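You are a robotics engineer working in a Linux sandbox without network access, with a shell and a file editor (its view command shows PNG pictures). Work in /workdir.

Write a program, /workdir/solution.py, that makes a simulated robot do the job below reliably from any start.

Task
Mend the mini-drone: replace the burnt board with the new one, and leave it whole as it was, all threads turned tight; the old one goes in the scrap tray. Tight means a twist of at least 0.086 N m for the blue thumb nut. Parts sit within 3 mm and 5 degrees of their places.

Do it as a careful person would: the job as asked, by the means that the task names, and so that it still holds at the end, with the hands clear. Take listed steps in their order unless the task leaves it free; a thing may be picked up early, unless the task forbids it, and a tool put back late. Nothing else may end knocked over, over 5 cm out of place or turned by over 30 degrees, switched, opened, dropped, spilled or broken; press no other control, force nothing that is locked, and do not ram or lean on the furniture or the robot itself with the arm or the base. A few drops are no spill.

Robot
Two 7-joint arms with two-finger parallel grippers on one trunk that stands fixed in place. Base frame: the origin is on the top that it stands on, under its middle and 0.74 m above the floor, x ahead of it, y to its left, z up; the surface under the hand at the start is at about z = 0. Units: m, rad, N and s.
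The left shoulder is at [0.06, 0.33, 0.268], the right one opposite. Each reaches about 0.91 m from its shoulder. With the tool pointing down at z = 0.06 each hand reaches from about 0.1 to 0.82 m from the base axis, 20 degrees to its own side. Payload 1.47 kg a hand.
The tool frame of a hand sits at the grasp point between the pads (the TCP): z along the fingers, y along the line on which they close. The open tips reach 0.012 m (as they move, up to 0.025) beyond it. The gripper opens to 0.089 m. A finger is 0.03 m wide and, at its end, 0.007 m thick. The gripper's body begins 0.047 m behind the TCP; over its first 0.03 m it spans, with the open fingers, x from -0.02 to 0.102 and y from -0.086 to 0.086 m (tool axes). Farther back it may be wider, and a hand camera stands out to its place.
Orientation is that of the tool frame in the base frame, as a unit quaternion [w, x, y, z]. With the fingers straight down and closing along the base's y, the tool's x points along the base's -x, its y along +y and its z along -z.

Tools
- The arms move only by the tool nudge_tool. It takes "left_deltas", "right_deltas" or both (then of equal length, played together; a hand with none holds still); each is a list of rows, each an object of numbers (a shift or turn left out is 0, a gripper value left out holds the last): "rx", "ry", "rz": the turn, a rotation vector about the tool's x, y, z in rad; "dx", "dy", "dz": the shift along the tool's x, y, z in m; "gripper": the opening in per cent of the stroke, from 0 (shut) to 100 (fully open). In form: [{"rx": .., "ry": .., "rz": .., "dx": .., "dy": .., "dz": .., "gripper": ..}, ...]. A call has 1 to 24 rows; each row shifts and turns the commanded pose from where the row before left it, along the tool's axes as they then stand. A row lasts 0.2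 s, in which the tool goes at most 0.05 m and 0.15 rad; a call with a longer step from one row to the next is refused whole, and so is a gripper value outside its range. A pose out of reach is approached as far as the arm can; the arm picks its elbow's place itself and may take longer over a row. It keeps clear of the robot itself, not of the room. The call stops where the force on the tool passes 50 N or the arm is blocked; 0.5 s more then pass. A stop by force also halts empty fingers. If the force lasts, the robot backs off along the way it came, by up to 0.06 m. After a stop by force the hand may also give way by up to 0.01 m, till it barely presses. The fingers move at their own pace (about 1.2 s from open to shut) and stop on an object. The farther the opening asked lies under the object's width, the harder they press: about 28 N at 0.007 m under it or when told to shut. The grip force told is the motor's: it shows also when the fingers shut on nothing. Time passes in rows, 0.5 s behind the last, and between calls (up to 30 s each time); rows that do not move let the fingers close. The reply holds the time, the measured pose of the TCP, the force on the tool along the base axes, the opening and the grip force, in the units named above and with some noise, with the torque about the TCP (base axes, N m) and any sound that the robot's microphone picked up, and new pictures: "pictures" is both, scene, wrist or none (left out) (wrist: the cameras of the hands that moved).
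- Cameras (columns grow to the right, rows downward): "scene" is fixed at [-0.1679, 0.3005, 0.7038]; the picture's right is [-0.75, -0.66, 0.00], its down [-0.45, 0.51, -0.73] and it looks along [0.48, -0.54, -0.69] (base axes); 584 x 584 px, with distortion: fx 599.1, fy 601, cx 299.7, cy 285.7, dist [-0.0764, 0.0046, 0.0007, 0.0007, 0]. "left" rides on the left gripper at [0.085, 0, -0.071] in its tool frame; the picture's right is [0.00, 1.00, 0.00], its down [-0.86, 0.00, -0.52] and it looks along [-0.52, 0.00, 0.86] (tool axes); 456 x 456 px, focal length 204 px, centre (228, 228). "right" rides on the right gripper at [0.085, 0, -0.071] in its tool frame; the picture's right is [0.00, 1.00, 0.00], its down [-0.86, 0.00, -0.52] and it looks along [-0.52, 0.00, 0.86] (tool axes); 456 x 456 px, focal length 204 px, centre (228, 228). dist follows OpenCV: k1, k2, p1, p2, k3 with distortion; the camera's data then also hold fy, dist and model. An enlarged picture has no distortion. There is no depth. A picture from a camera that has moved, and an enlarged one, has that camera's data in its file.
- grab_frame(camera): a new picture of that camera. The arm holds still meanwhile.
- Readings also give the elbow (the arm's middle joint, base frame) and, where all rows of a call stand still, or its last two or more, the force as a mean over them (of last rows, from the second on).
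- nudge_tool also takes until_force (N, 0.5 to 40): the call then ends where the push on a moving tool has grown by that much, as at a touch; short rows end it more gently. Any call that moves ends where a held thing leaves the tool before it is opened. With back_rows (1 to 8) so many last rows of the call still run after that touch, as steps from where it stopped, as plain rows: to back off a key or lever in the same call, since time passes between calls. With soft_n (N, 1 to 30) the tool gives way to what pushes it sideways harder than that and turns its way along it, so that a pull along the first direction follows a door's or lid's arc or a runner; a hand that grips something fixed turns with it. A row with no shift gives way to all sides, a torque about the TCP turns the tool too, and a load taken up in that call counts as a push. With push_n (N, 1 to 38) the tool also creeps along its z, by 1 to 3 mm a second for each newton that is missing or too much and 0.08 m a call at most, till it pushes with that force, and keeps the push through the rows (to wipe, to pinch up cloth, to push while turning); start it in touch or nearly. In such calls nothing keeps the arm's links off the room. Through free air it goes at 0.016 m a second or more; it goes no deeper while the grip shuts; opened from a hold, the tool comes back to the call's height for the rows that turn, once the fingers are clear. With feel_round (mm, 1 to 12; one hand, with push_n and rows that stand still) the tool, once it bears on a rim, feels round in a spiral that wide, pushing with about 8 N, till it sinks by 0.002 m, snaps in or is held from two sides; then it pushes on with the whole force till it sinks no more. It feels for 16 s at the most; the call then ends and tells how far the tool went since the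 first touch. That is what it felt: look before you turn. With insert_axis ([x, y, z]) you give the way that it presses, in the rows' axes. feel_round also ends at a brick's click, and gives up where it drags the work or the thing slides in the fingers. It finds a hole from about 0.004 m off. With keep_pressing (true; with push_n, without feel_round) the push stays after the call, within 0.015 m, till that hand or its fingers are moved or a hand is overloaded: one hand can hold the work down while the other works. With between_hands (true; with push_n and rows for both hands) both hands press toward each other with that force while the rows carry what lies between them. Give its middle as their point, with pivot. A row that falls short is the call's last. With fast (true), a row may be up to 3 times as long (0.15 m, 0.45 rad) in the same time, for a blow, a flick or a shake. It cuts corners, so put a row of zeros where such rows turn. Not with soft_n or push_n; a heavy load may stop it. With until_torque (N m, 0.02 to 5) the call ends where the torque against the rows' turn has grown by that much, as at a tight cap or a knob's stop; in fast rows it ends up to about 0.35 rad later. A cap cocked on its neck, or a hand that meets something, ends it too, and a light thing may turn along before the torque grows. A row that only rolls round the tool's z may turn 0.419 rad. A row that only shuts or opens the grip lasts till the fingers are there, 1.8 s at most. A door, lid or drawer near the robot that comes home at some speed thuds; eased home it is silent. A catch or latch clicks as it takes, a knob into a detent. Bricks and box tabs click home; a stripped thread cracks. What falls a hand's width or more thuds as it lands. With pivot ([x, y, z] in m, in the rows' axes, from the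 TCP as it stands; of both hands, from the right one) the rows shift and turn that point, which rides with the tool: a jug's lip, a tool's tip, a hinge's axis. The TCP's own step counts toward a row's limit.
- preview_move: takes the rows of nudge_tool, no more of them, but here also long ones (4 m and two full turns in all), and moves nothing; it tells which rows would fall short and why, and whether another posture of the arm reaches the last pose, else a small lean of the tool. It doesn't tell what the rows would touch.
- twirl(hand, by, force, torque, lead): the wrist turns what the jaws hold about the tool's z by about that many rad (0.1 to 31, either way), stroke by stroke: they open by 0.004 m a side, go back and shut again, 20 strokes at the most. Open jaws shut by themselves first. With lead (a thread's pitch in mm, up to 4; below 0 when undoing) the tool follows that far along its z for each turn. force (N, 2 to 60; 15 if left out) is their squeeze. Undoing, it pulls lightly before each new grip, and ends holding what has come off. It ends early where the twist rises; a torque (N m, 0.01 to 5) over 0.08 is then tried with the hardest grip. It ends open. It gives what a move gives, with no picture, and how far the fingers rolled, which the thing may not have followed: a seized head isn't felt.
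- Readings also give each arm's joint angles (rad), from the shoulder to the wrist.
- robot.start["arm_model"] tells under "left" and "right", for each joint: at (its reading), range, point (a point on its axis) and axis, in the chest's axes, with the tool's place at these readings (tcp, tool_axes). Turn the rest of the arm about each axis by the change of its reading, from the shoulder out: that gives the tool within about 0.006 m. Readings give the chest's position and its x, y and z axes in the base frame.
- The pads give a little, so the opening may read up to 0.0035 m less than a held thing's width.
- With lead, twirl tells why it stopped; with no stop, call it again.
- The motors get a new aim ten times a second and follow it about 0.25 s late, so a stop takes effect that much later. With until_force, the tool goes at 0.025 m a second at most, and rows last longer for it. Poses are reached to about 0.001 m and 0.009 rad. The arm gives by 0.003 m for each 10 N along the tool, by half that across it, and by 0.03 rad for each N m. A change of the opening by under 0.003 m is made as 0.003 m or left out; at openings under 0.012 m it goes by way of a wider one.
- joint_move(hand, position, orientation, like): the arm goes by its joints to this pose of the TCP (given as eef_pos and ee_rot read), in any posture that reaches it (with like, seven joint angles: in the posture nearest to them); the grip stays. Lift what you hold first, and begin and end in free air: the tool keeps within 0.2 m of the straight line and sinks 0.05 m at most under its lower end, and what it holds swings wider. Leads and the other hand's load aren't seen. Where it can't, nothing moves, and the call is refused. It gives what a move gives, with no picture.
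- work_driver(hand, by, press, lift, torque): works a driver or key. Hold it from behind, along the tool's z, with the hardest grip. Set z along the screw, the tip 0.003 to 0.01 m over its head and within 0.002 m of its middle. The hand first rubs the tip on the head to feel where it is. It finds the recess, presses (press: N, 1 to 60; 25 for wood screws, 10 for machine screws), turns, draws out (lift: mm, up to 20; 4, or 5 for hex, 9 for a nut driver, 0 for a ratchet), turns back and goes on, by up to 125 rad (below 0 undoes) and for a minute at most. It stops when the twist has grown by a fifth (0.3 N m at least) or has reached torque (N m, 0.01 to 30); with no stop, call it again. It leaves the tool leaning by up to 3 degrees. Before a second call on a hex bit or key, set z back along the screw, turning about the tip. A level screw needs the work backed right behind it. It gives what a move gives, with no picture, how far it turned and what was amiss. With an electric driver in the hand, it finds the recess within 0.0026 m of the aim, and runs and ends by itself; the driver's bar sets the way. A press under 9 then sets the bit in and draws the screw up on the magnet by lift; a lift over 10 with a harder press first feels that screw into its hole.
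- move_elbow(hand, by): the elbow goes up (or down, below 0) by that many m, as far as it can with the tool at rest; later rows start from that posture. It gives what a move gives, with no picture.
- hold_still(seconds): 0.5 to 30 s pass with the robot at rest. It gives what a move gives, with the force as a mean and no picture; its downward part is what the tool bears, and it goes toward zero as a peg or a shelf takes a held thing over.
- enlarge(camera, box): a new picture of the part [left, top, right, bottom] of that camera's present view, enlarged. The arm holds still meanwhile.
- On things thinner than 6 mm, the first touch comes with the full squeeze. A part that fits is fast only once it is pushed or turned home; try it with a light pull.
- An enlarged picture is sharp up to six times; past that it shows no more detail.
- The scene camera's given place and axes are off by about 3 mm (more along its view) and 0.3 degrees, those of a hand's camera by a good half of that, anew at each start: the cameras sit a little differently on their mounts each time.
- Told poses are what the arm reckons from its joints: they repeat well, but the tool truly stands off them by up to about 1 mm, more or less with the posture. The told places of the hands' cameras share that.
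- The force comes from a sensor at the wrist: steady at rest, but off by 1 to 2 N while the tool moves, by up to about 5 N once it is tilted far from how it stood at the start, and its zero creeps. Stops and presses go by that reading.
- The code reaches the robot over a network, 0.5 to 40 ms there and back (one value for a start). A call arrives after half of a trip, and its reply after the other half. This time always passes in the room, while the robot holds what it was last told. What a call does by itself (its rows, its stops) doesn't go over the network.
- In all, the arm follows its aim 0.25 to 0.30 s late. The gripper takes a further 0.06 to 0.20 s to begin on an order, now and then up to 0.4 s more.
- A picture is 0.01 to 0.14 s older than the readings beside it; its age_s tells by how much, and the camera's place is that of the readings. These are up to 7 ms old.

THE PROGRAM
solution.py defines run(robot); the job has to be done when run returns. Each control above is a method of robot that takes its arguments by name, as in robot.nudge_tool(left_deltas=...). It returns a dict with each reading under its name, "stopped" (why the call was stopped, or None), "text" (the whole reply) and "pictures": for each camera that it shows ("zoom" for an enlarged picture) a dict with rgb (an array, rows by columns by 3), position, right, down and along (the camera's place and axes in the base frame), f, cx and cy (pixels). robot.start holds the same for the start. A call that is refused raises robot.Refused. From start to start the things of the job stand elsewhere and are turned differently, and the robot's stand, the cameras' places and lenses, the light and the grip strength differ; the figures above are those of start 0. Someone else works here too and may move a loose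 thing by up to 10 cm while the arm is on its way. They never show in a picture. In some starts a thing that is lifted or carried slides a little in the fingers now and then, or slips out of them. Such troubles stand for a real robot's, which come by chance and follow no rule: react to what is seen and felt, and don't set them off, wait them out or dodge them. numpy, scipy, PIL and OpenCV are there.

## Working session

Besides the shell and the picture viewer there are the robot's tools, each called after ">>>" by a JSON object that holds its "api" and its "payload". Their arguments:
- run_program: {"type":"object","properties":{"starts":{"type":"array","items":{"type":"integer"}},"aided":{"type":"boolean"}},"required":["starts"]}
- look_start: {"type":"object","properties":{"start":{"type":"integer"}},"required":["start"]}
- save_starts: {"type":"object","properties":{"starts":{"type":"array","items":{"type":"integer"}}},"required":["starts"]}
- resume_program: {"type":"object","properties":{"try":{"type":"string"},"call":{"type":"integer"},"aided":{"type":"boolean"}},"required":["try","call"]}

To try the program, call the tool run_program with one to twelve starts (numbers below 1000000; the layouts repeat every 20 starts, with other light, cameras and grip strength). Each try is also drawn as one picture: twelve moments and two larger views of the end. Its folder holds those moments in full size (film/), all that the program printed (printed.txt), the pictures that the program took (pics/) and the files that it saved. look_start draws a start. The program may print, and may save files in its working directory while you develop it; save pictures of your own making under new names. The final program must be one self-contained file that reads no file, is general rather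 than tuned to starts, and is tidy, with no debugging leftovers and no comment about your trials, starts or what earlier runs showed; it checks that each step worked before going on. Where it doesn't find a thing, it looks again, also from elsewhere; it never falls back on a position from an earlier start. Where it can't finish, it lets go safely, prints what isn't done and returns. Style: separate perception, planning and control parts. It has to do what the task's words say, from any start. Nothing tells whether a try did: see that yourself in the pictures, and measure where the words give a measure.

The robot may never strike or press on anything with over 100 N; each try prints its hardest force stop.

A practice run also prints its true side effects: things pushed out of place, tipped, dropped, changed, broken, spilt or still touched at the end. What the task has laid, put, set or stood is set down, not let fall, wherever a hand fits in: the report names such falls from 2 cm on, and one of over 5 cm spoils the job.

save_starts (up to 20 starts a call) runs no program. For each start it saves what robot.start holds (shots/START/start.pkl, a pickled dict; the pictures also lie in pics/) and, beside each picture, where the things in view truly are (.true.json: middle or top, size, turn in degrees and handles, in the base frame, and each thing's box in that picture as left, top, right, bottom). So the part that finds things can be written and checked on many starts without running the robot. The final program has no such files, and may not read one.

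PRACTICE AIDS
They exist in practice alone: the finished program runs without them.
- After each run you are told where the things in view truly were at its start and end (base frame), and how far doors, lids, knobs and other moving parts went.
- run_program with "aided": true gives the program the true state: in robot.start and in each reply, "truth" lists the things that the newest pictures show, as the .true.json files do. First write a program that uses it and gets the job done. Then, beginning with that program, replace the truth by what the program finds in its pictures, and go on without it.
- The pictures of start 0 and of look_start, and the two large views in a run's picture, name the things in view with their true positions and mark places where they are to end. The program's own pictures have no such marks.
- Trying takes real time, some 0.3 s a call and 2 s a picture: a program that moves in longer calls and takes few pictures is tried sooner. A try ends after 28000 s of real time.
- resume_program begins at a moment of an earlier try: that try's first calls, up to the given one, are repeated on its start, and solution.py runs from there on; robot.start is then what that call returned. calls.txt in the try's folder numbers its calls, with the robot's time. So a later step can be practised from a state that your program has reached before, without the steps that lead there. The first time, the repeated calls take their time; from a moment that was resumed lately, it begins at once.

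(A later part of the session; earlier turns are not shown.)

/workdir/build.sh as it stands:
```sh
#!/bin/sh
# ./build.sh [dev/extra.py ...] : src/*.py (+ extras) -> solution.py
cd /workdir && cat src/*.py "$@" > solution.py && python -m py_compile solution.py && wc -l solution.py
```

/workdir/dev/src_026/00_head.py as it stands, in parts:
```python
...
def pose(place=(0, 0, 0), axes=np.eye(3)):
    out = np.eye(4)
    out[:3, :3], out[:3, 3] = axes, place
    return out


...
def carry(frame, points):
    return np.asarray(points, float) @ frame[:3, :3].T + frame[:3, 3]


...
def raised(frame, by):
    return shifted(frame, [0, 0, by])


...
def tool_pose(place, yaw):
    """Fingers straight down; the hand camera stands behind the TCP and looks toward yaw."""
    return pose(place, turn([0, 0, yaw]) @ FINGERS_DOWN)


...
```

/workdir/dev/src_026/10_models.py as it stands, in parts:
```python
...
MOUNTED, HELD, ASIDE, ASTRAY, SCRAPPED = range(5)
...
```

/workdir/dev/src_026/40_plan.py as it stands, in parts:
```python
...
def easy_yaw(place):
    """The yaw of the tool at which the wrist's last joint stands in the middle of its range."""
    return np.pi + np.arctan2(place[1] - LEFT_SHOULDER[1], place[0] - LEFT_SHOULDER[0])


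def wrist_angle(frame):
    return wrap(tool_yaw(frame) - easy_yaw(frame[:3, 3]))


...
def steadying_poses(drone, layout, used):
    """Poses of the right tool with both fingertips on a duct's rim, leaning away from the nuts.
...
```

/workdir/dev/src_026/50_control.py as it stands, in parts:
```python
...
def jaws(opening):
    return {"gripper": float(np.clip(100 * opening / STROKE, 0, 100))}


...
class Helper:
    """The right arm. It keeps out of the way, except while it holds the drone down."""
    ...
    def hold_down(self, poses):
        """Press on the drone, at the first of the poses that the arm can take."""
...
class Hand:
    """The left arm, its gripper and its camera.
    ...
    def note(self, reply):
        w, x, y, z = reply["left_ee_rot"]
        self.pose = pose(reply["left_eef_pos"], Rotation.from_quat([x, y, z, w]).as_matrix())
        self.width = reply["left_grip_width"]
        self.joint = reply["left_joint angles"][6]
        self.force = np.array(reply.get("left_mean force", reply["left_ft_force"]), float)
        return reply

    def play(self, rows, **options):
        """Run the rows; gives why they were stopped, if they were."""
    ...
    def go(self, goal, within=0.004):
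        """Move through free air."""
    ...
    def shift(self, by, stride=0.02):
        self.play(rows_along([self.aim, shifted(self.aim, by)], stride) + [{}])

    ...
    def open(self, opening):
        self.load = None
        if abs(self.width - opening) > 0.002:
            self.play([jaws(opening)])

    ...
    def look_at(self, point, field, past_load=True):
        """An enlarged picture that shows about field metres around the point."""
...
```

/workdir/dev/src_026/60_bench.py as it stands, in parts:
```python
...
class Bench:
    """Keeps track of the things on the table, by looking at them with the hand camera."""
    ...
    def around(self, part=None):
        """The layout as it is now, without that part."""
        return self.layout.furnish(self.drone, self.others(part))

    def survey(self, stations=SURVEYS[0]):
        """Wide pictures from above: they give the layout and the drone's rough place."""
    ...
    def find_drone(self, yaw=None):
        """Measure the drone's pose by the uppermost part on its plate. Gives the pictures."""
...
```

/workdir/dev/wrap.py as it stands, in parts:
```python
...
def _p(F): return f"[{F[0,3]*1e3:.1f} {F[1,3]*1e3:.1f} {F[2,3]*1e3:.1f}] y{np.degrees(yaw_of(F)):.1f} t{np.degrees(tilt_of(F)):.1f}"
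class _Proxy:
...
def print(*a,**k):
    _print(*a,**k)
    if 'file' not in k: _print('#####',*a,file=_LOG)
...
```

View /workdir/runs/027_start103/film.png

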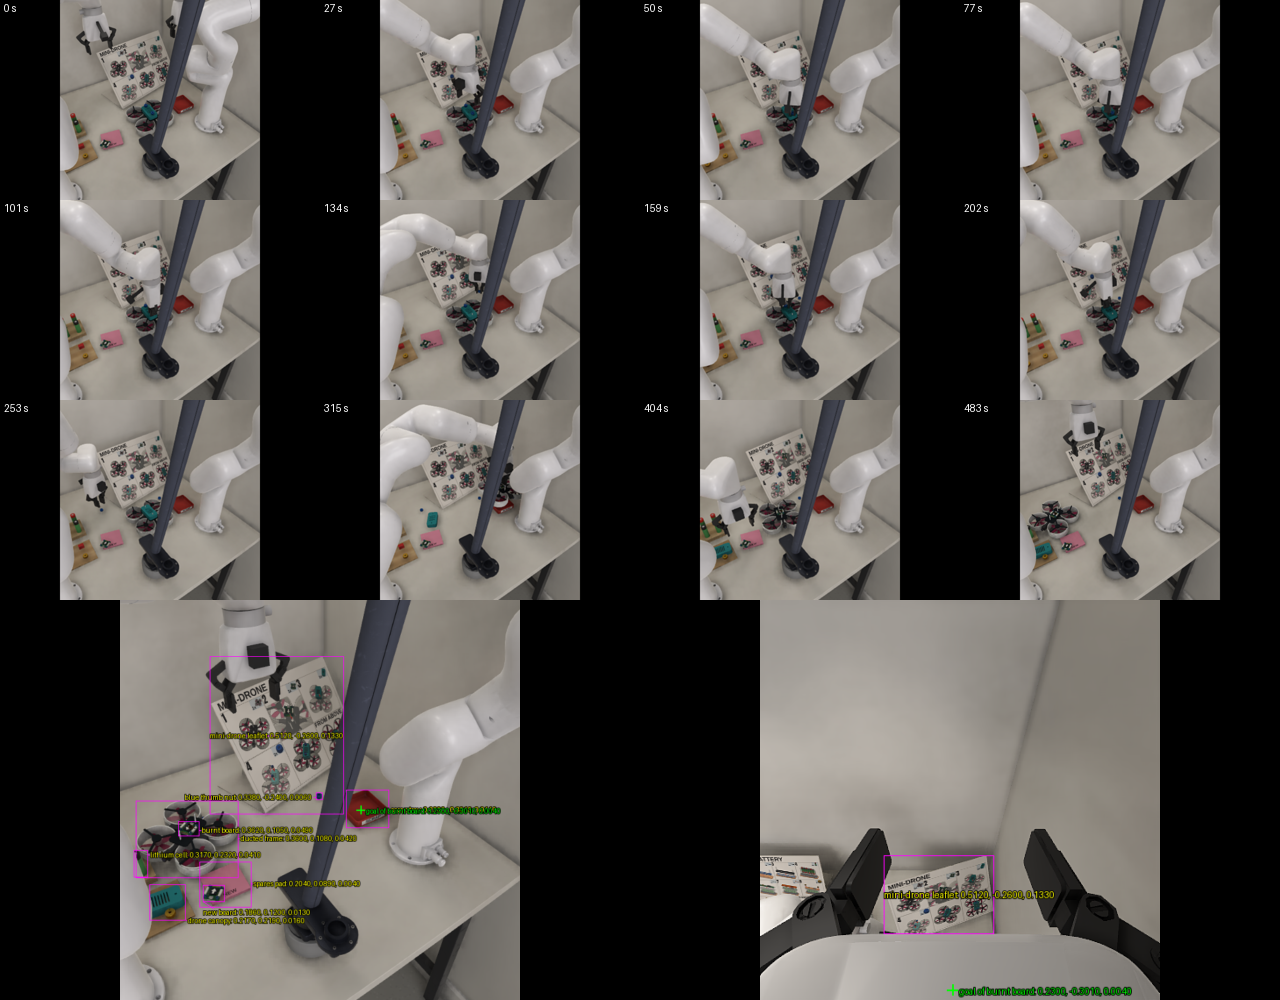

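```bash
cd /workdir/runs/027_start103; ls; ls pics | wc -l; wc -l calls.txt; sed -n 150,282p calls.txt | cut -c1-170
```

```text
calls.txt
film
film.png
pics
printed.txt
solution.py
112
282 calls.txt
150 263.1 s enlarge
151 264.9 s nudge_tool
152 268.1 s nudge_tool
153 269.9 s nudge_tool
154 269.9 s enlarge
155 271.8 s nudge_tool
156 272.4 s preview_move
157 276.1 s nudge_tool
158 276.2 s enlarge
159 278.2 s nudge_tool
160 280.0 s nudge_tool
161 282.6 s nudge_tool
162 283.8 s nudge_tool
163 285.0 s nudge_tool
164 285.9 s move_elbow
165 285.9 s preview_move
166 289.1 s nudge_tool
167 289.1 s enlarge
168 291.1 s nudge_tool
169 291.1 s enlarge
170 292.2 s preview_move
171 293.2 s nudge_tool
172 295.6 s nudge_tool
173 295.6 s enlarge
174 297.6 s nudge_tool
175 299.8 s nudge_tool
176 301.2 s nudge_tool
177 301.2 s enlarge
178 302.2 s nudge_tool
179 302.3 s preview_move
180 306.2 s nudge_tool
181 306.3 s enlarge
182 306.3 s enlarge
183 306.4 s preview_move
184 308.8 s nudge_tool
185 309.9 s nudge_tool
186 311.7 s nudge_tool
187 312.6 s move_elbow
188 312.6 s preview_move
189 314.6 s nudge_tool
190 314.6 s enlarge
191 314.7 s enlarge
192 314.8 s preview_move
193 317.2 s nudge_tool
194 318.1 s nudge_tool
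195 319.9 s nudge_tool
196 320.8 s move_elbow
197 324.4 s nudge_tool
198 326.1 s joint_move
199 327.0 s preview_move
200 330.3 s nudge_tool
201 331.7 s nudge_tool
202 332.6 s move_elbow
203 332.6 s preview_move
204 335.4 s nudge_tool
205 336.6 s nudge_tool
206 337.6 s nudge_tool
207 338.5 s move_elbow
208 340.9 s nudge_tool
209 342.2 s joint_move
210 344.2 s nudge_tool
211 346.8 s nudge_tool
212 346.8 s grab_frame
213 350.6 s nudge_tool
214 350.6 s grab_frame
215 353.2 s preview_move
216 356.2 s nudge_tool
217 356.2 s enlarge
218 358.3 s nudge_tool
219 358.3 s enlarge
220 380.1 s nudge_tool
221 380.1 s grab_frame
222 383.9 s nudge_tool
223 383.9 s grab_frame
224 390.2 s preview_move
225 394.0 s nudge_tool
226 394.0 s enlarge
227 396.0 s nudge_tool
228 396.1 s enlarge
229 404.2 s preview_move
230 407.2 s nudge_tool
231 407.2 s enlarge
232 409.2 s nudge_tool
233 409.2 s enlarge
234 410.3 s preview_move
235 413.5 s nudge_tool
236 413.5 s enlarge
237 415.5 s nudge_tool
238 415.5 s enlarge
239 415.6 s preview_move
240 418.6 s nudge_tool
241 418.6 s enlarge
242 420.6 s nudge_tool
243 420.6 s enlarge
244 421.6 s preview_move
245 423.2 s nudge_tool
246 425.2 s nudge_tool
247 425.2 s enlarge
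248 427.2 s nudge_tool
249 429.4 s nudge_tool
250 430.6 s nudge_tool
251 430.6 s enlarge
252 432.7 s nudge_tool
253 432.7 s preview_move
254 436.7 s nudge_tool
255 436.7 s enlarge
256 437.7 s nudge_tool
257 438.6 s move_elbow
258 438.6 s preview_move
259 440.4 s nudge_tool
260 440.5 s enlarge
261 441.5 s nudge_tool
262 442.4 s move_elbow
263 445.8 s nudge_tool
264 447.2 s joint_move
265 448.2 s preview_move
266 452.1 s nudge_tool
267 453.1 s nudge_tool
268 454.8 s nudge_tool
269 455.7 s move_elbow
270 455.8 s preview_move
271 457.7 s nudge_tool
272 457.8 s enlarge
273 459.8 s nudge_tool
274 459.8 s enlarge
275 470.5 s nudge_tool
276 473.9 s nudge_tool
277 473.9 s grab_frame
278 477.7 s nudge_tool
279 477.7 s grab_frame
280 481.2 s nudge_tool
281 482.2 s nudge_tool
282 483.2 s nudge_tool
```

```bash
cd /workdir/runs/027_start103; ls pics | grep png | tr '\n' ' '; cat /workdir/dev/sheet.py; cat /workdir/dev/wrap.py; cat /workdir/dev/ctx.sh
```

```text
000_left.png 000_right.png 000_scene.png 002_left.png 007_left.png 010_left.png 014_zoom.png 016_zoom.png 018_zoom.png 021_zoom.png 023_zoom.png 028_zoom.png 030_zoom.png 035_zoom.png 090_zoom.png 095_zoom.png 105_zoom.png 108_zoom.png 111_zoom.png 160_zoom.png 165_zoom.png 175_zoom.png 177_zoom.png 181_zoom.png 186_zoom.png 190_zoom.png 200_zoom.png 202_zoom.png 206_zoom.png 211_zoom.png 215_zoom.png 216_zoom.png 225_zoom.png 226_zoom.png 248_left.png 251_left.png 254_zoom.png 256_zoom.png 259_left.png 261_left.png 264_zoom.png 266_zoom.png 270_zoom.png 272_zoom.png 275_zoom.png 277_zoom.png 280_zoom.png 282_zoom.png 286_zoom.png 291_zoom.png 295_zoom.png 300_zoom.png 313_zoom.png 315_zoom.png 318_left.png 321_left.png import sys
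from PIL import Image
out,cols,size=sys.argv[1],int(sys.argv[2]),int(sys.argv[3]); fs=sys.argv[4:]
rows=(len(fs)+cols-1)//cols
im=Image.new('RGB',(cols*size,rows*size))
for i,f in enumerate(fs):
    a=Image.open(f).convert('RGB'); k=size/max(a.size); im.paste(a.resize((int(a.width*k),int(a.height*k)),Image.LANCZOS),(size*(i%cols),size*(i//cols)))
im.save(out)

# ---- dev logging
import time as _time, pickle as _pickle
_LOG=open('log.txt','w',buffering=1); _N=[0]; _TRUTH={}
np.set_printoptions(precision=4,suppress=True,linewidth=200)
def log(*a): print(*a,file=_LOG)
def _p(F): return f"[{F[0,3]*1e3:.1f} {F[1,3]*1e3:.1f} {F[2,3]*1e3:.1f}] y{np.degrees(yaw_of(F)):.1f} t{np.degrees(tilt_of(F)):.1f}"
class _Proxy:
    def __init__(s,r): s.r=r; s.start=r.start; s.Refused=r.Refused
    def __getattr__(s,name):
        f=getattr(s.r,name)
        def call(**kw):
            rep=f(**kw); _N[0]+=1
            rows=kw.get('left_deltas',[]); o={k:v for k,v in kw.items() if k not in('left_deltas','right_deltas','orientation','like')}
            if name=='preview_move':
                m=re.search(r'fall short.*',rep['text']); log(_N[0],'preview',len(rows),m.group(0)[:150] if m else 'ok'); return rep
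            g=[round(r['gripper']) for r in rows if 'gripper' in r]
            ex=' | '.join(l for l in rep['text'].split('\n') if not l.startswith(('left_','right_','chest','t:','left joints','truth','picture')))[:260]
            if 'left_eef_pos' in rep:
                log(_N[0],name[:5],len(rows),g or '',o or '',f"t={rep['t']}",rep['left_eef_pos'],'q7',rep['left_joint angles'][6],*([np.round(rep['left_joint angles'],1).tolist()] if name in('joint_move','move_elbow') or kw.get('until_force')==6 else ()),*(('E',rep['left_elbow']) if name=='move_elbow' or not rows or len(rows)>12 else ()),'w',rep['left_grip_width'],'F',rep.get('left_mean force',rep['left_ft_force']),'T',rep['left_ft_torque'],ex,*((rep['right_eef_pos'],rep['right_ft_force']) if abs(rep['right_eef_pos'][2])<0.5 else ()))
            else: log(_N[0],name,o)
            for t in rep.get('truth') or []:
                if 'centre' in t and t['name'] in ('ducted frame','drone canopy','new board','burnt board','blue thumb nut') and rep.get('pictures'): log('      truth',t['name'],t['centre'],t['yaw'],t['tilt'],t['foot_top_z'])
            return rep
        return call
def _trace(owner,name,show):
    f=getattr(owner,name)
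    def g(*a,**k):
        r=f(*a,**k); log('   ',name,show(a,r)); return r
    setattr(owner,name,g)
_fit=fit
def fit(views,model,guess,slack=FREE,reach=2.5*MM,axes=np.eye(3),with_mount=False):
    F,q=_fit(views,model,guess,slack,reach,axes,with_mount)
    log('    fit',model.name,len(views),'from',_p(guess),'to',_p(F),round(float(q),2),views[0].mount*1e3 if with_mount else ''); return F,q
_trace(Bench,'check_grip',lambda a,r:(round(float(r)*1e3,2),a[0].hand.grip[:3,3]*1e3,np.degrees(np.arcsin(a[0].hand.grip[0,2])).round(1)))
_trace(Bench,'survey',lambda a,r:(_p(a[0].drone),a[0].layout.tray is not None and _p(a[0].layout.tray),a[0].layout.pad is not None and _p(a[0].layout.pad)))
_trace(Bench,'candidates',lambda a,r:[(f*1e3).round().tolist() for f in r])
_trace(Bench,'find_tray',lambda a,r:_p(r))
_trace(Hand,'go',lambda a,r:((a[0].pose-a[1])[:3,3]*1e3).round(1).tolist()+((a[0].aim-a[1])[:3,3]*1e3).round(1).tolist())
_trace(Hand,'pull',lambda a,r:r)
_trace(Hand,'meets',lambda a,r:r)
_trace(Repair,'stroke',lambda a,r:(r,round(a[1].rise*1e3,2)))
_trace(Bench,'seat_error',lambda a,r:np.array(r)*[1e3,1e3,57.3])
_trace(Repair,'lower',lambda a,r:round(r*1e3,2))
_trace(Hand,'roll_room',lambda a,r:(np.round(a[1:],2),np.round(r,2)))
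_held=held_as
def held_as(part,tool):
    g=_held(part,tool); log('    held_as',g[:3,3]*1e3,np.degrees(np.arcsin(g[0,2])).round(1)); return g
_print=print
def print(*a,**k):
    _print(*a,**k)
    if 'file' not in k: _print('#####',*a,file=_LOG)
_run=run
def run(robot):
    t=_time.time()
    _run(_Proxy(robot)); print('calls',_N[0],'wall',round(_time.time()-t))
#!/bin/sh
# ctx.sh RUN 'message regex' BEFORE [truth regex] [AFTER] [COLS]: log before the first such message
sed 's/stops so far: [0-9]*, the hardest at [0-9]* N//; s/; the commanded pose is now the measured one//; s/ T \[[^]]*\]//; s/np.float64//' runs/$1/log.txt | grep -v ' preview [0-9]* ok' | awk -v keep="${4:-NONE}" '/^ +truth/{ if($0 !~ keep) next; if(last[$2 $3 $4]==$0) next; last[$2 $3 $4]=$0 } {print}' | grep -m1 -B$3 -A${5:-0} "$2" | cut -c1-${6:-170}
```

```bash
cd /workdir/runs/027_start103/pics; python /workdir/dev/sheet.py /workdir/view/s103.png 3 456 200_zoom.png 202_zoom.png 206_zoom.png 211_zoom.png 215_zoom.png 216_zoom.png; cat 206_zoom.json; echo; cat 211_zoom.json
```

```text
{"position": [0.3201, -0.113, 0.1849], "right": [0.0234, -0.9997, -0.0006], "down": [-0.8561, -0.0205, 0.5165], "along": [-0.5163, -0.0116, -0.8563], "f": 1204.9, "cx": 242.8, "cy": 254.6, "age_s": 0.091}
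{"position": [0.3208, -0.1128, 0.1302], "right": [0.0237, -0.9997, -0.0002], "down": [-0.8558, -0.0204, 0.5168], "along": [-0.5167, -0.0121, -0.8561], "f": 875.2, "cx": 236.6, "cy": 47.3, "age_s": 0.08}
```

View /workdir/view/s103.png

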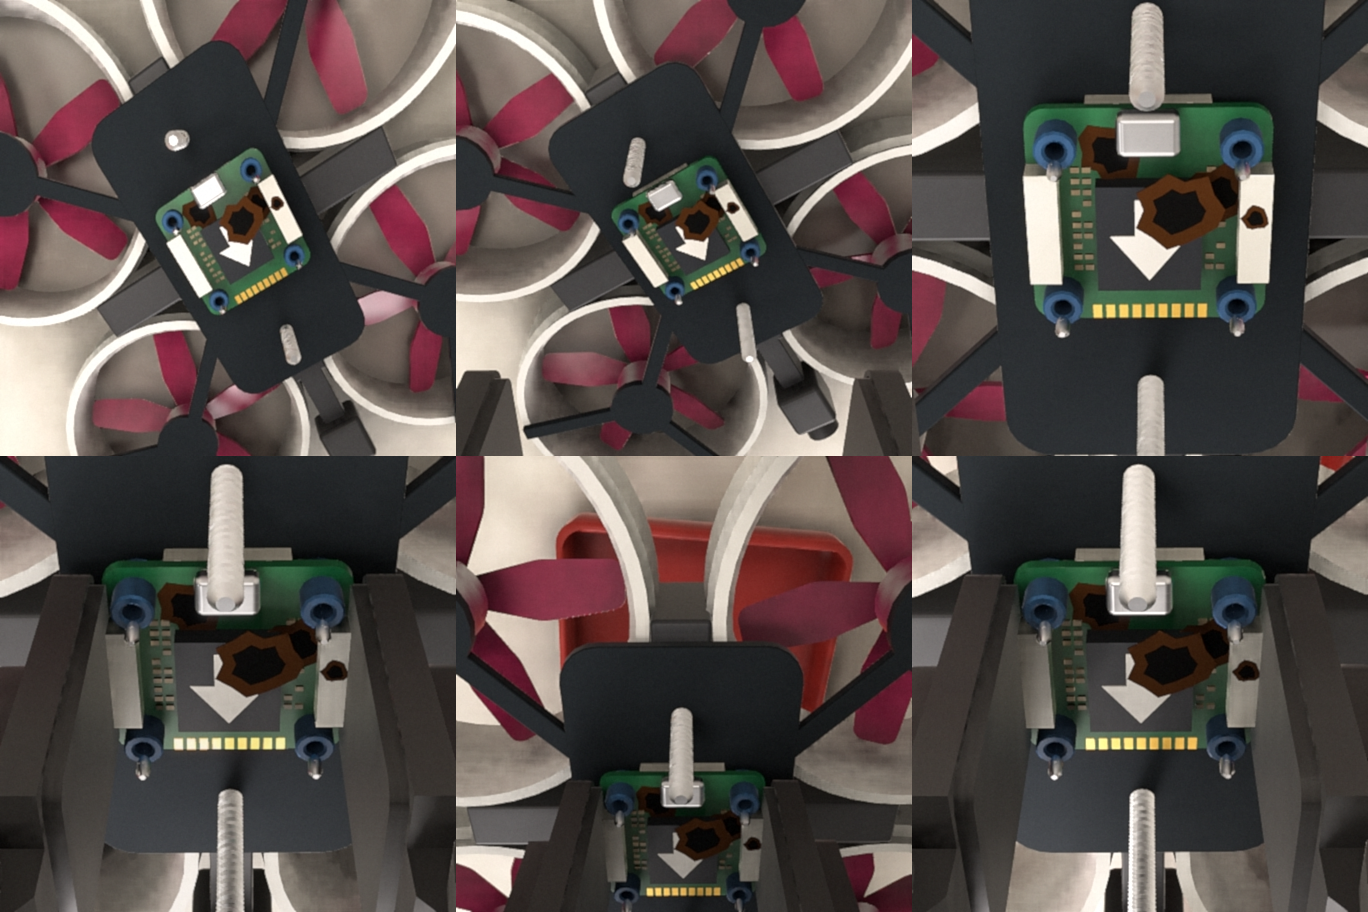

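```bash
cd /workdir; for r in 025_start23 026_start32 026_start41; do echo == $r; sed 's/stops so far: [0-9]*, the hardest at [0-9]* N//' runs/$r/log.txt | grep -v ' preview ' | awk '/done: take off the canopy/{f=1} f' | grep -B3 -A8 -m1 held_as | cut -c1-230; done; cat dev/x8.py
```

```text
== 025_start23
175 nudge 7   t=296.8 [0.2362, -0.1192, 0.0703] q7 1.159 w 0.0459 F [0.22, -0.15, -0.38] T [-0.02, -0.03, 0.01] 
    go [0.3, 0.1, -0.3, 0.1, 0.0, -0.1]
176 nudge 8  {'until_force': 3.0} t=298.9 [0.2365, -0.1192, 0.0595] q7 1.152 w 0.0459 F [0.0, 0.1, -0.2] T [-0.02, 0.0, 0.01] 
    held_as [-0.5718 -0.     26.5006] -0.1
177 nudge 1 [0]  t=300.2 [0.2365, -0.1191, 0.0594] q7 1.152 w 0.0343 F [0.07, 0.05, -0.06] T [-0.02, 0.03, 0.01] 
178 enlarge {'camera': 'left', 'box': [174, 218, 280, 324]}
    fit board 1 from [235.3 -119.3 32.9] y-178.1 t0.2 to [235.8 -119.4 32.9] y-177.9 t0.3 0.57 
    fit board 1 from [235.3 -119.3 28.9] y-178.1 t0.2 to [235.7 -119.4 32.8] y-177.9 t0.4 0.57 
    fit board 1 from [235.3 -119.3 24.9] y-178.1 t0.2 to [234.9 -119.3 23.0] y-178.1 t3.3 0.14 
    check_grip (0.0, array([-0.5718, -0.    , 26.5006]), np.float64(-0.1))
179 nudge 2   t=301.3 [0.2365, -0.119, 0.0645] q7 1.155 w 0.0343 F [0.2, 0.1, -0.6] T [-0.02, 0.02, -0.01] 
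181 nudge 17   t=305.2 [0.2276, -0.3044, 0.1419] q7 1.281 E [0.103, 0.0991, 0.451] w 0.0343 F [0.07, -0.11, -0.43] T [0.0, 0.02, 0.01] 
== 026_start32
176 nudge 7   t=310.8 [0.2301, -0.12, 0.0714] q7 1.134 w 0.0459 F [-0.23, -0.16, -0.04] T [-0.01, -0.03, -0.01] 
    go [-0.3, 0.1, 0.8, -0.1, 0.0, 0.2]
177 nudge 8  {'until_force': 3.0} t=313.0 [0.2309, -0.1203, 0.0597] q7 1.121 w 0.0459 F [-0.3, 0.0, 0.2] T [-0.01, -0.03, -0.01] 
    held_as [-0.4561 -0.     26.701 ] -0.2
178 nudge 1 [0]  t=314.3 [0.2308, -0.1202, 0.0597] q7 1.122 w 0.0344 F [-0.32, -0.01, 0.38] T [0.0, -0.05, 0.0] 
179 enlarge {'camera': 'left', 'box': [174, 217, 280, 323]}
    fit board 1 from [230.3 -120.0 32.5] y173.8 t0.3 to [230.6 -120.0 32.8] y173.7 t0.3 0.52 
    fit board 1 from [230.3 -120.0 28.5] y173.8 t0.3 to [230.6 -120.0 32.8] y173.7 t0.3 0.53 
    fit board 1 from [230.3 -120.0 24.5] y173.8 t0.3 to [231.2 -120.0 24.7] y173.7 t3.1 0.14 
    check_grip (0.0, array([-0.4561, -0.    , 26.701 ]), np.float64(-0.2))
180 nudge 2   t=315.4 [0.2304, -0.1203, 0.0642] q7 1.122 w 0.0344 F [0.0, 0.5, -0.1] T [0.0, -0.04, 0.0] 
182 nudge 17   t=319.4 [0.2303, -0.3048, 0.1425] q7 1.243 E [0.131, 0.1061, 0.4501] w 0.0344 F [-0.31, -0.16, 0.03] T [0.01, -0.04, 0.0] 
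== 026_start41
180 nudge 6   t=297.1 [0.186, -0.1794, 0.0703] q7 1.138 w 0.046 F [0.46, -0.25, -0.84] T [0.0, 0.06, -0.01] 
    go [-0.6, -0.2, -0.3, -0.2, -0.0, -0.1]
181 nudge 8  {'until_force': 3.0} t=299.2 [0.186, -0.1797, 0.0584] q7 1.127 w 0.046 F [0.3, -0.1, -0.5] T [0.02, 0.04, 0.0] 
    held_as [ 0.6151  0.     25.4007] 0.0
182 nudge 1 [0]  t=300.3 [0.1858, -0.1796, 0.0594] q7 1.134 w 0.0344 F [0.41, -0.12, -0.66] T [0.0, 0.07, -0.01] 
183 enlarge {'camera': 'left', 'box': [173, 216, 281, 324]}
    fit board 1 from [186.8 -179.4 33.9] y-178.2 t0.1 to [186.2 -179.4 32.9] y-178.0 t0.3 0.61 
    fit board 1 from [186.8 -179.4 29.9] y-178.2 t0.1 to [186.1 -179.4 32.8] y-178.0 t0.3 0.61 
    fit board 1 from [186.9 -179.4 25.9] y-178.2 t0.1 to [186.9 -179.4 24.4] y-178.2 t1.2 0.12 
    check_grip (0.0, array([ 0.6151,  0.    , 25.4007]), np.float64(0.0))
184 nudge 2   t=301.3 [0.1858, -0.1794, 0.0639] q7 1.14 w 0.0344 F [0.4, -0.2, -1.0] T [0.03, 0.05, -0.01] 
186 nudge 20   t=305.9 [0.2298, -0.2918, 0.1412] q7 -0.325 E [0.0939, 0.1049, 0.46] w 0.0344 F [0.2, -0.08, -0.68] T [0.01, 0.03, -0.01] 

def run(robot):
    rng=np.random.default_rng(int(abs(robot.start['pictures']['scene']['position'][0])*1e7))
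    MODE=rng.choice(['board','board','canopy']); print(MODE)
    robot=_Proxy(robot); repair=Repair(robot); hand,bench=repair.hand,repair.bench
    def attempt(name,action,*parts,most=3):
        for k in range(most):
            try:
                if k: repair.back_off()
                hand.raise_elbow()
                if k and k%2==0: repair.start_afresh()
                action(*parts); print('done',name,_N[0]); return True
            except (Trouble,robot.Refused) as t: print(name,t,_N[0])
        return False
    def truth(name):
        r=robot.grab_frame(camera='left')
        return [(np.round(np.array(t['centre'])*1e3).tolist(),t['yaw'],t['tilt']) for t in r['truth'] if t['name']==name]
    attempt('look',repair.look_over)
    part={'nut':bench.nuts[0],'board':bench.new_board,'canopy':bench.canopy}[MODE]
    for n in bench.nuts+[bench.canopy]*(MODE=='board'): attempt('off',repair.take_off,n)
    if MODE=='board': attempt('scrap',repair.scrap,bench.old_board)
    if not attempt('take',repair.take_square,part): return
    for trial in range(3):
        D=bench.drone[:3,3]
        if MODE=='nut':
            ps=parking_poses(part,hand.grip,tool_yaw(hand.pose),bench.around(part),D[:2],[]); T=ps[rng.integers(len(ps)//12)]
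        else:
            T=tool_pose(D+rng.uniform(0,0.1)*heading(rng.uniform(-2,2)),easy_yaw(D)+rng.uniform(-1,1))
        T=T.copy(); T[2,3]=rng.choice([0.08,0.11,0.135]) if MODE=='nut' else 0.135
        if MODE=='nut': T[2,3]=rng.choice([0.06,0.075,0.09]); T=T@pose(axes=turn([rng.uniform(-.2,.2),rng.uniform(0.3,.6),0]))
        try: hand.go(T)
        except Setback as e: print('test go',e)
        yaw=yaw_of(hand.pose@hand.grip)
        hand.open(hand.width+0.006); hand.play([{}]*5); hand.play([jaws(0)])
        part.state,part.pose=ASTRAY,level([*hand.pose[:2,3],0],yaw)
        repair.back_off()
        print('DROP',(T[:3,3]*1e3).round(),truth({'nut':'blue thumb nut','board':'new board','canopy':'drone canopy'}[MODE]),_N[0])
        if not attempt('recover',repair.take_square,part): break
        print('HELD',truth({'nut':'blue thumb nut','board':'new board','canopy':'drone canopy'}[MODE]))
    repair.finish()
```

```bash
cd /workdir; cat > dev/x9.py <<'EOF'

def run(robot):
    robot=_Proxy(robot); hand=Hand(robot)
    def truth():
        r=robot.grab_frame(camera='left')
        return {t['name'][:6]:(np.round(np.array(t['centre'])*1e3,1).tolist(),t['yaw'],t['tilt']) for t in r['truth'] if t['name'] in('ducted frame','burnt board')}
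    def show(tag):
        r=robot.hold_still(seconds=0.8); hand.note(r)
        print(tag,np.round(hand.pose[:3,3]*1e3,1),'w',hand.width,'F',hand.force,'T',r['left_ft_torque'],truth())
    show('start')
    for k in range(4):
        hand.play([{'dz':-0.0025}]*2); show(f'up{k}')
    for k in range(4):
        hand.play([{'dz':0.0025}]*2)
    show('down')
    hand.play([jaws(0.046)]); show('open')
    hand.play([jaws(0)]); show('shut')
    for k in range(4):
        hand.play([{'dz':-0.0025}]*2); show(f'up{k}')
EOF
./build.sh dev/wrap.py dev/x9.py
```

```text
1945 solution.py
```

>>> {"api": "resume_program", "payload": {"try": "027_start103", "call": 177, "aided": true}}

```text
start 103: the program ran to its end; ended at 333 s after 40 calls; force stops 0; side effects: whoop burnt is still touched; picture: runs/028_start103/film.png
truly, at the start (base frame, m): ducted frame middle [0.237, -0.117, 0.03], turned -91.0 degrees; new board middle [0.202, 0.12, 0.013], turned 38.0 degrees; drone canopy middle [0.238, -0.117, 0.043], turned -91.0 degrees; blue thumb nut middle [0.207, -0.117, 0.059], turned -91.0 degrees; blue thumb nut middle [0.269, -0.118, 0.059], turned -91.0 degrees; burnt board middle [0.238, -0.117, 0.038], turned -91.0 degrees; scrap tray top [0.23, -0.3, 0.004], turned -93.0 degrees; mini-drone leaflet middle [0.509, -0.219, 0.133], turned -77.0 degrees; lithium cell middle [0.381, 0.193, 0.041], turned -90.0 degrees; lithium cell middle [0.329, 0.193, 0.041], turned -90.0 degrees; scrap tray middle [0.23, -0.3, 0.011], turned -93.0 degrees; lithium cell middle [0.381, 0.245, 0.041], turned -90.0 degrees; lithium cell middle [0.329, 0.245, 0.041], turned -90.0 degrees; spares pad middle [0.217, 0.087, 0.004], turned -102.0 degrees;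 cell stand middle [0.355, 0.245, 0.009], turned -90.0 degrees; lithium cell middle [0.381, 0.297, 0.041], turned -90.0 degrees
truly, at the end (base frame, m): ducted frame middle [0.233, -0.115, 0.05], turned -88.0 degrees; new board middle [0.202, 0.12, 0.013], turned 38.0 degrees; drone canopy middle [0.322, 0.037, 0.01], turned -118.0 degrees; blue thumb nut middle [0.338, -0.24, 0.006], turned 15.0 degrees; blue thumb nut middle [0.42, 0.056, 0.006], turned 72.0 degrees; burnt board middle [0.236, -0.115, 0.057], turned -88.0 degrees; scrap tray top [0.23, -0.3, 0.004], turned -93.0 degrees; scrap tray middle [0.23, -0.3, 0.011], turned -93.0 degrees; spares pad middle [0.217, 0.087, 0.004], turned -102.0 degrees; mini-drone leaflet middle [0.509, -0.219, 0.133], turned -77.0 degrees; lithium cell middle [0.329, 0.193, 0.041], turned -90.0 degrees; red socket cap middle [0.243, 0.21, 0.014], turned -90.0 degrees; brass thumb nut middle [0.187, 0.21, 0.012], turned 90.0 degrees; lithium cell middle [0.381, 0.193, 0.041], turned -90.0 degrees; small parts board middle [0.215, 0.245, 0.01], turned -90.0 degrees; lithium cell middle [0.329, 0.245, 0.041], turned -90.0 degrees
start [ 235.9 -114.9   59.9] w 0.0343 F [-0.49 -0.81  0.3 ] T [0.03, -0.09, 0.02] {'ducted': ([232.0, -115.0, 30.0], -88.0, 0), 'burnt ': ([236.0, -115.0, 38.0], -88.0, 0)}
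up0 [ 235.7 -115.2   63.8] w 0.0343 F [-0.53 -0.33 -2.49] T [0.06, -0.07, 0.0] {'ducted': ([232.0, -115.0, 34.0], -88.0, 0), 'burnt ': ([236.0, -115.0, 41.0], -88.0, 0)}
up1 [ 235.6 -114.9   69.5] w 0.0343 F [-0.63 -0.11 -2.73] T [0.0, -0.11, 0.0] {'ducted': ([232.0, -115.0, 40.0], -88.0, 0), 'burnt ': ([236.0, -115.0, 47.0], -88.0, 0)}
up2 [ 235.5 -114.7   74.2] w 0.0343 F [-0.6  -0.22 -2.93] T [-0.01, -0.1, 0.0] {'ducted': ([232.0, -115.0, 45.0], -89.0, 0), 'burnt ': ([235.0, -115.0, 52.0], -89.0, 0)}
up3 [ 235.7 -114.9   79.7] w 0.0343 F [-0.81 -0.12 -2.72] T [0.03, -0.14, 0.0] {'ducted': ([232.0, -115.0, 50.0], -89.0, 0), 'burnt ': ([236.0, -115.0, 57.0], -89.0, 0)}
down [ 235.8 -114.8   59.8] w 0.0343 F [-0.71  0.14 -0.25] T [-0.06, -0.1, -0.01] {'ducted': ([232.0, -115.0, 30.0], -89.0, 0), 'burnt ': ([236.0, -115.0, 38.0], -89.0, 0)}
open [ 235.8 -114.8   59.8] w 0.0465 F [-0.6  -0.19 -0.04] T [0.02, -0.06, 0.01] {'ducted': ([232.0, -115.0, 30.0], -88.0, 0), 'burnt ': ([236.0, -115.0, 38.0], -88.0, 0)}
shut [ 235.8 -114.9   59.8] w 0.0343 F [-0.61 -0.19  0.24] T [0.03, -0.1, 0.01] {'ducted': ([232.0, -115.0, 30.0], -88.0, 0), 'burnt ': ([236.0, -115.0, 38.0], -88.0, 0)}
up0 [ 235.5 -114.7   63.4] w 0.0343 F [-0.78 -0.23 -2.48] T [0.05, -0.08, 0.0] {'ducted': ([232.0, -115.0, 34.0], -88.0, 0), 'burnt ': ([236.0, -115.0, 41.0], -88.0, 0)}
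up1 [ 235.6 -114.9   69.4] w 0.0343 F [-0.75 -0.02 -2.49] T [0.0, -0.11, 0.01] {'ducted': ([232.0, -115.0, 40.0], -88.0, 0), 'burnt ': ([236.0, -115.0, 47.0], -88.0, 0)}
up2 [ 235.4 -114.7   74.2] w 0.0343 F [-0.68 -0.14 -2.56] T [0.0, -0.12, 0.01] {'ducted': ([232.0, -115.0, 44.0], -88.0, 0), 'burnt ': ([236.0, -115.0, 52.0], -88.0, 0)}
up3 [ 236.1 -114.9   79.3] w 0.0343 F [-0.71 -0.13 -2.73] T [0.03, -0.13, 0.01] {'ducted': ([233.0, -115.0, 50.0], -88.0, 0), 'burnt ': ([236.0, -115.0, 57.0], -88.0, 0)}
```

```bash
cd /workdir; cat > dev/x9.py <<'EOF'

def run(robot):
    robot=_Proxy(robot); hand=Hand(robot); helper=Helper(robot); bench=Bench(hand)
    def truth():
        r=robot.grab_frame(camera='left')
        return {t['name'][:6]:(np.round(np.array(t['centre'])*1e3,1).tolist(),t['yaw'],t['tilt']) for t in r['truth'] if t['name'] in('ducted frame','burnt board')}
    def show(tag):
        r=robot.hold_still(seconds=0.6); hand.note(r)
        print(tag,np.round(hand.pose[:3,3]*1e3,1),'w',hand.width,'F',hand.force,'T',r['left_ft_torque'],truth())
    at=hand.pose.copy()
    hand.play([jaws(0.046)]); hand.shift([0,0,0.06])
    bench.canopy.state=ASIDE
    for n in bench.nuts: n.state=ASIDE
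    bench.survey(); bench.find_drone()
    print(_p(bench.drone))
    place = bench.drone[:3, 3] + [0, 0.17, 0.15]
    hand.go(tool_pose(place, easy_yaw(place) + wrist_angle(hand.pose)))
    helper.hold_down(steadying_poses(bench.drone, bench.around(), [])[:12])
    hand.open(0.046); hand.go(raised(at,0.055)); hand.go(at); show('open')
    hand.play([jaws(0)]); show('shut')
    for k in range(16):
        hand.play([{'dz':-0.001}]); show(f'up{k}')
    hand.look_at(carry(hand.pose,[0,0,0.02]),0.07)
    for k in range(14):
        hand.play([{'dz':0.0012}]); show(f'down{k}')
    hand.look_at(carry(hand.pose,[0,0,0.02]),0.07)
    for k in range(8):
        hand.play([{'dz':-0.001}]); show(f'up{k}')
EOF
./build.sh dev/wrap.py dev/x9.py; for r in runs/02[56]_start*; do sed 's/stops so far: [0-9]*, the hardest at [0-9]* N//' $r/log.txt | grep -v ' preview ' | awk '/done: take off the canopy/{f=1} f' | grep -A9 -m1 held_as | grep nudge | head -2 | sed 's/.* F \[[^,]*,[^,]*, \([^]]*\)\].*/\1/' | tr '\n' ' '; echo -n "| "; done
```

```text
1954 solution.py
0.5 0.4 | 0.3 0.3 | 0.27 0.1 | -0.06 -0.6 | 0.47 0.2 | 0.43 -0.3 | 0.42 0.0 | 0.07 -0.6 | -0.04 -0.5 | 0.53 -0.1 | 0.53 0.4 | 0.22 0.0 | 0.38 -0.1 | 0.24 -0.1 | -0.07 -0.3 | 0.54 -0.1 | 0.09 -0.3 | 0.13 -0.2 | 0.19 -0.2 | -0.1 -0.3 | -0.66 -1.0 | 0.13 0.0 | 0.06 -0.2 | 0.05 -0.1 | 
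```

>>> {"api": "resume_program", "payload": {"try": "027_start103", "call": 177, "aided": true}}

```text
start 103: the program ran to its end; ended at 424 s after 143 calls; force stops 0; side effects: whoop frame is still touched; whoop burnt is still touched; picture: runs/029_start103/film.png
truly, at the start (base frame, m): ducted frame middle [0.237, -0.117, 0.03], turned -91.0 degrees; new board middle [0.202, 0.12, 0.013], turned 38.0 degrees; drone canopy middle [0.238, -0.117, 0.043], turned -91.0 degrees; blue thumb nut middle [0.207, -0.117, 0.059], turned -91.0 degrees; blue thumb nut middle [0.269, -0.118, 0.059], turned -91.0 degrees; burnt board middle [0.238, -0.117, 0.038], turned -91.0 degrees; scrap tray top [0.23, -0.3, 0.004], turned -93.0 degrees; mini-drone leaflet middle [0.509, -0.219, 0.133], turned -77.0 degrees; lithium cell middle [0.381, 0.193, 0.041], turned -90.0 degrees; lithium cell middle [0.329, 0.193, 0.041], turned -90.0 degrees; scrap tray middle [0.23, -0.3, 0.011], turned -93.0 degrees; lithium cell middle [0.381, 0.245, 0.041], turned -90.0 degrees; lithium cell middle [0.329, 0.245, 0.041], turned -90.0 degrees; spares pad middle [0.217, 0.087, 0.004], turned -102.0 degrees; cell stand middle [0.355, 0.245, 0.009], turned -90.0 degrees; lithium cell middle [0.381, 0.297, 0.041], turned -90.0 degrees
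truly, at the end (base frame, m): ducted frame middle [0.233, -0.115, 0.035], turned -88.0 degrees; new board middle [0.202, 0.12, 0.013], turned 38.0 degrees; drone canopy middle [0.322, 0.037, 0.01], turned -118.0 degrees; blue thumb nut middle [0.338, -0.24, 0.006], turned 15.0 degrees; blue thumb nut middle [0.42, 0.056, 0.006], turned 72.0 degrees; burnt board middle [0.236, -0.115, 0.044], turned -88.0 degrees; scrap tray top [0.23, -0.3, 0.004], turned -93.0 degrees; scrap tray middle [0.23, -0.3, 0.011], turned -93.0 degrees; mini-drone leaflet middle [0.509, -0.219, 0.133], turned -77.0 degrees; spares pad middle [0.217, 0.087, 0.004], turned -102.0 degrees; lithium cell middle [0.329, 0.193, 0.041], turned -90.0 degrees; red socket cap middle [0.243, 0.21, 0.014], turned -90.0 degrees; brass thumb nut middle [0.187, 0.21, 0.012], turned 90.0 degrees; lithium cell middle [0.381, 0.193, 0.041], turned -90.0 degrees; small parts board middle [0.215, 0.245, 0.01], turned -90.0 degrees; cell stand middle [0.355, 0.245, 0.009], turned -90.0 degrees
ted': ([233.0, -115.0, 36.0], -88.0, 3), 'burnt ': ([237.0, -115.0, 44.0], -88.0, 3)}
down8 [ 235.5 -114.7   65. ] w 0.0343 F [-1.29  1.23 -0.3 ] T [-0.1, -0.45, 0.06] {'ducted': ([233.0, -115.0, 35.0], -89.0, 2), 'burnt ': ([237.0, -115.0, 43.0], -89.0, 3)}
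down9 [ 235.2 -115.1   64. ] w 0.0343 F [-0.91  2.18 -0.59] T [0.04, -0.45, 0.15] {'ducted': ([233.0, -115.0, 34.0], -88.0, 2), 'burnt ': ([236.0, -115.0, 42.0], -88.0, 2)}
down10 [ 235.3 -114.7   63.1] w 0.0343 F [-1.21  2.23 -0.3 ] T [-0.03, -0.44, 0.13] {'ducted': ([233.0, -115.0, 33.0], -88.0, 1), 'burnt ': ([236.0, -115.0, 41.0], -88.0, 2)}
down11 [ 235.2 -114.8   61.8] w 0.0343 F [-1.14  2.32  0.26] T [-0.1, -0.37, 0.13] {'ducted': ([233.0, -115.0, 32.0], -88.0, 1), 'burnt ': ([236.0, -115.0, 40.0], -88.0, 1)}
down12 [ 235.3 -115.    60.9] w 0.0343 F [-0.98  2.44  0.85] T [-0.09, -0.36, 0.11] {'ducted': ([233.0, -115.0, 31.0], -88.0, 0), 'burnt ': ([236.0, -115.0, 39.0], -88.0, 1)}
down13 [ 235.6 -115.4   60.3] w 0.0343 F [-0.86  4.02  2.86] T [-0.1, -0.29, 0.15] {'ducted': ([233.0, -116.0, 30.0], -88.0, 0), 'burnt ': ([236.0, -116.0, 39.0], -88.0, 1)}
up0 [ 235.6 -115.4   60.3] w 0.0343 F [ 1.72 -1.16 -1.21] T [-0.16, -0.29, 0.15] {'ducted': ([233.0, -116.0, 30.0], -88.0, 0), 'burnt ': ([236.0, -116.0, 39.0], -88.0, 1)}
up1 [ 235.4 -115.1   60.6] w 0.0343 F [ 1.89 -1.73 -2.63] T [-0.11, -0.32, 0.15] {'ducted': ([233.0, -115.0, 31.0], -88.0, 0), 'burnt ': ([236.0, -115.0, 39.0], -88.0, 1)}
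up2 [ 235.4 -115.2   61.1] w 0.0343 F [ 0.43 -0.51 -2.37] T [-0.05, -0.28, 0.09] {'ducted': ([233.0, -115.0, 31.0], -88.0, 0), 'burnt ': ([236.0, -115.0, 39.0], -88.0, 1)}
up3 [ 235.7 -115.3   62.1] w 0.0343 F [ 0.56 -1.35 -4.15] T [0.09, -0.19, 0.05] {'ducted': ([233.0, -115.0, 32.0], -88.0, 1), 'burnt ': ([237.0, -115.0, 40.0], -88.0, 1)}
up4 [ 235.3 -114.9   62.8] w 0.0343 F [ 1.34 -2.33 -4.99] T [0.14, -0.17, 0.07] {'ducted': ([233.0, -115.0, 32.0], -88.0, 1), 'burnt ': ([236.0, -115.0, 41.0], -88.0, 1)}
up5 [ 235.5 -115.1   63.5] w 0.0343 F [ 0.85 -1.61 -5.41] T [0.17, -0.14, 0.07] {'ducted': ([233.0, -115.0, 33.0], -88.0, 2), 'burnt ': ([237.0, -115.0, 42.0], -88.0, 2)}
up6 [ 235.5 -115.    64.4] w 0.0343 F [ 1.07 -1.25 -5.66] T [0.22, -0.1, 0.08] {'ducted': ([233.0, -115.0, 34.0], -88.0, 2), 'burnt ': ([236.0, -115.0, 43.0], -88.0, 2)}
up7 [ 235.6 -115.    65.3] w 0.0343 F [ 1.24 -2.38 -6.9 ] T [0.26, -0.03, 0.04] {'ducted': ([233.0, -115.0, 35.0], -88.0, 3), 'burnt ': ([236.0, -115.0, 44.0], -88.0, 2)}
```

```bash
cd /workdir; cut -c1-190 runs/029_start103/printed.txt | sed "s/'ducted': //; s/'burnt ': //" | head -30; ls runs/029_start103/pics | grep zoom.png
```

```text
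[235.3 -113.1 33.0] y-178.4 t0.0
open [ 235.1 -115.3   59. ] w 0.0455 F [-0.56 -0.4  -0.33] T [0.06, -0.07, 0.0] {([233.0, -115.0, 30.0], -88.0, 0), ([236.0, -115.0, 38.0], -88.0, 0)}
shut [ 235.  -115.1   59. ] w 0.0343 F [-0.86  0.79 -0.04] T [0.1, -0.06, 0.02] {([233.0, -115.0, 30.0], -88.0, 0), ([236.0, -115.0, 38.0], -88.0, 0)}
up0 [ 235.1 -115.2   59.7] w 0.0343 F [ 0.21 -1.16 -2.12] T [0.17, -0.06, 0.02] {([233.0, -115.0, 31.0], -88.0, 0), ([236.0, -115.0, 38.0], -88.0, 0)}
up1 [ 235.2 -115.1   60.1] w 0.0343 F [ 0.22 -1.42 -2.61] T [0.21, -0.08, 0.01] {([233.0, -115.0, 31.0], -88.0, 1), ([236.0, -115.0, 39.0], -88.0, 0)}
up2 [ 235.4 -114.7   61.1] w 0.0343 F [ 0.36 -1.79 -4.92] T [0.29, -0.03, 0.03] {([233.0, -115.0, 32.0], -88.0, 1), ([236.0, -115.0, 40.0], -88.0, 0)}
up3 [ 235.  -115.1   61.8] w 0.0343 F [ 1.17 -0.7  -6.97] T [0.38, 0.02, 0.12] {([232.0, -115.0, 33.0], -88.0, 1), ([236.0, -115.0, 40.0], -88.0, 1)}
up4 [ 235.3 -115.    62.4] w 0.0343 F [ 0.97 -1.69 -7.46] T [0.4, 0.02, 0.07] {([232.0, -115.0, 33.0], -88.0, 2), ([236.0, -115.0, 41.0], -88.0, 1)}
up5 [ 234.8 -115.    63.5] w 0.0343 F [ 1.31 -1.41 -7.56] T [0.45, -0.03, 0.12] {([232.0, -115.0, 34.0], -88.0, 2), ([236.0, -115.0, 42.0], -88.0, 1)}
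up6 [ 235.3 -115.3   64.1] w 0.0343 F [ 1.54 -2.5  -8.41] T [0.43, 0.03, 0.1] {([232.0, -115.0, 35.0], -88.0, 3), ([236.0, -115.0, 43.0], -88.0, 1)}
up7 [ 235.  -115.4   65.2] w 0.0343 F [ 1.57 -2.64 -8.95] T [0.43, -0.04, 0.08] {([232.0, -115.0, 36.0], -88.0, 3), ([236.0, -115.0, 44.0], -88.0, 1)}
up8 [ 235.1 -115.1   66.3] w 0.0343 F [ 1.32 -2.57 -8.84] T [0.45, -0.04, 0.06] {([232.0, -115.0, 37.0], -89.0, 4), ([236.0, -115.0, 45.0], -88.0, 2)}
up9 [ 235.4 -115.4   67. ] w 0.0343 F [ 1.6  -2.91 -9.5 ] T [0.48, -0.02, 0.06] {([232.0, -115.0, 38.0], -89.0, 4), ([236.0, -115.0, 46.0], -89.0, 2)}
up10 [ 235.4 -115.5   67.7] w 0.0343 F [ 1.66 -2.93 -9.76] T [0.5, -0.04, 0.06] {([233.0, -115.0, 39.0], -89.0, 5), ([236.0, -115.0, 46.0], -89.0, 2)}
up11 [ 235.5 -115.3   68.6] w 0.0343 F [ 1.57 -2.47 -9.75] T [0.52, -0.03, 0.06] {([233.0, -115.0, 39.0], -89.0, 5), ([236.0, -115.0, 47.0], -89.0, 2)}
up12 [ 235.6 -115.2   69.5] w 0.0343 F [ 1.63 -2.76 -9.93] T [0.52, -0.03, 0.07] {([233.0, -114.0, 40.0], -89.0, 5), ([236.0, -115.0, 48.0], -89.0, 3)}
up13 [ 235.6 -115.2   70.5] w 0.0343 F [  1.8   -3.34 -10.38] T [0.57, -0.01, 0.07] {([233.0, -114.0, 41.0], -89.0, 6), ([236.0, -115.0, 49.0], -89.0, 3)}
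up14 [ 235.5 -115.2   71.3] w 0.0343 F [  1.74  -3.36 -10.4 ] T [0.53, -0.02, 0.06] {([233.0, -114.0, 42.0], -89.0, 6), ([236.0, -115.0, 50.0], -89.0, 3)}
up15 [ 234.9 -115.3   72.9] w 0.0343 F [  1.36  -3.27 -10.11] T [0.6, 0.01, 0.07] {([232.0, -114.0, 43.0], -89.0, 7), ([236.0, -115.0, 51.0], -89.0, 4)}
down0 [ 235.  -115.4   72.3] w 0.0343 F [ 0.67 -2.56 -8.39] T [0.49, -0.05, 0.04] {([232.0, -114.0, 43.0], -89.0, 7), ([236.0, -115.0, 51.0], -89.0, 4)}
down1 [ 235.1 -115.1   71.5] w 0.0343 F [ 0.14 -1.99 -6.55] T [0.39, -0.12, 0.03] {([232.0, -114.0, 42.0], -89.0, 6), ([236.0, -115.0, 50.0], -89.0, 4)}
down2 [ 235.  -114.9   70.8] w 0.0343 F [-0.01 -1.8  -5.51] T [0.31, -0.12, 0.03] {([232.0, -114.0, 41.0], -89.0, 6), ([236.0, -115.0, 49.0], -89.0, 4)}
down3 [ 235.3 -114.7   70.1] w 0.0343 F [-0.15 -1.76 -5.12] T [0.31, -0.19, 0.03] {([232.0, -114.0, 40.0], -89.0, 5), ([236.0, -115.0, 48.0], -89.0, 4)}
down4 [ 235.  -115.    69.1] w 0.0343 F [ 0.02 -0.51 -3.71] T [0.2, -0.26, 0.09] {([232.0, -115.0, 39.0], -89.0, 5), ([236.0, -115.0, 47.0], -89.0, 3)}
down5 [ 235.3 -115.    68.1] w 0.0343 F [-0.15 -0.52 -2.99] T [0.17, -0.28, 0.06] {([233.0, -115.0, 38.0], -89.0, 4), ([236.0, -115.0, 46.0], -89.0, 3)}
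down6 [ 235.3 -115.2   67.1] w 0.0343 F [-0.51  0.73 -1.74] T [0.09, -0.38, 0.14] {([233.0, -115.0, 37.0], -88.0, 4), ([236.0, -115.0, 46.0], -88.0, 3)}
down7 [ 235.4 -114.8   66.1] w 0.0343 F [-0.77  1.3  -0.57] T [0.02, -0.48, 0.11] {([233.0, -115.0, 36.0], -88.0, 3), ([237.0, -115.0, 44.0], -88.0, 3)}
down8 [ 235.5 -114.7   65. ] w 0.0343 F [-1.29  1.23 -0.3 ] T [-0.1, -0.45, 0.06] {([233.0, -115.0, 35.0], -89.0, 2), ([237.0, -115.0, 43.0], -89.0, 3)}
down9 [ 235.2 -115.1   64. ] w 0.0343 F [-0.91  2.18 -0.59] T [0.04, -0.45, 0.15] {([233.0, -115.0, 34.0], -88.0, 2), ([236.0, -115.0, 42.0], -88.0, 2)}
down10 [ 235.3 -114.7   63.1] w 0.0343 F [-1.21  2.23 -0.3 ] T [-0.03, -0.44, 0.13] {([233.0, -115.0, 33.0], -88.0, 1), ([236.0, -115.0, 41.0], -88.0, 2)}
213_zoom.png
226_zoom.png
228_zoom.png
293_zoom.png
337_zoom.png
```

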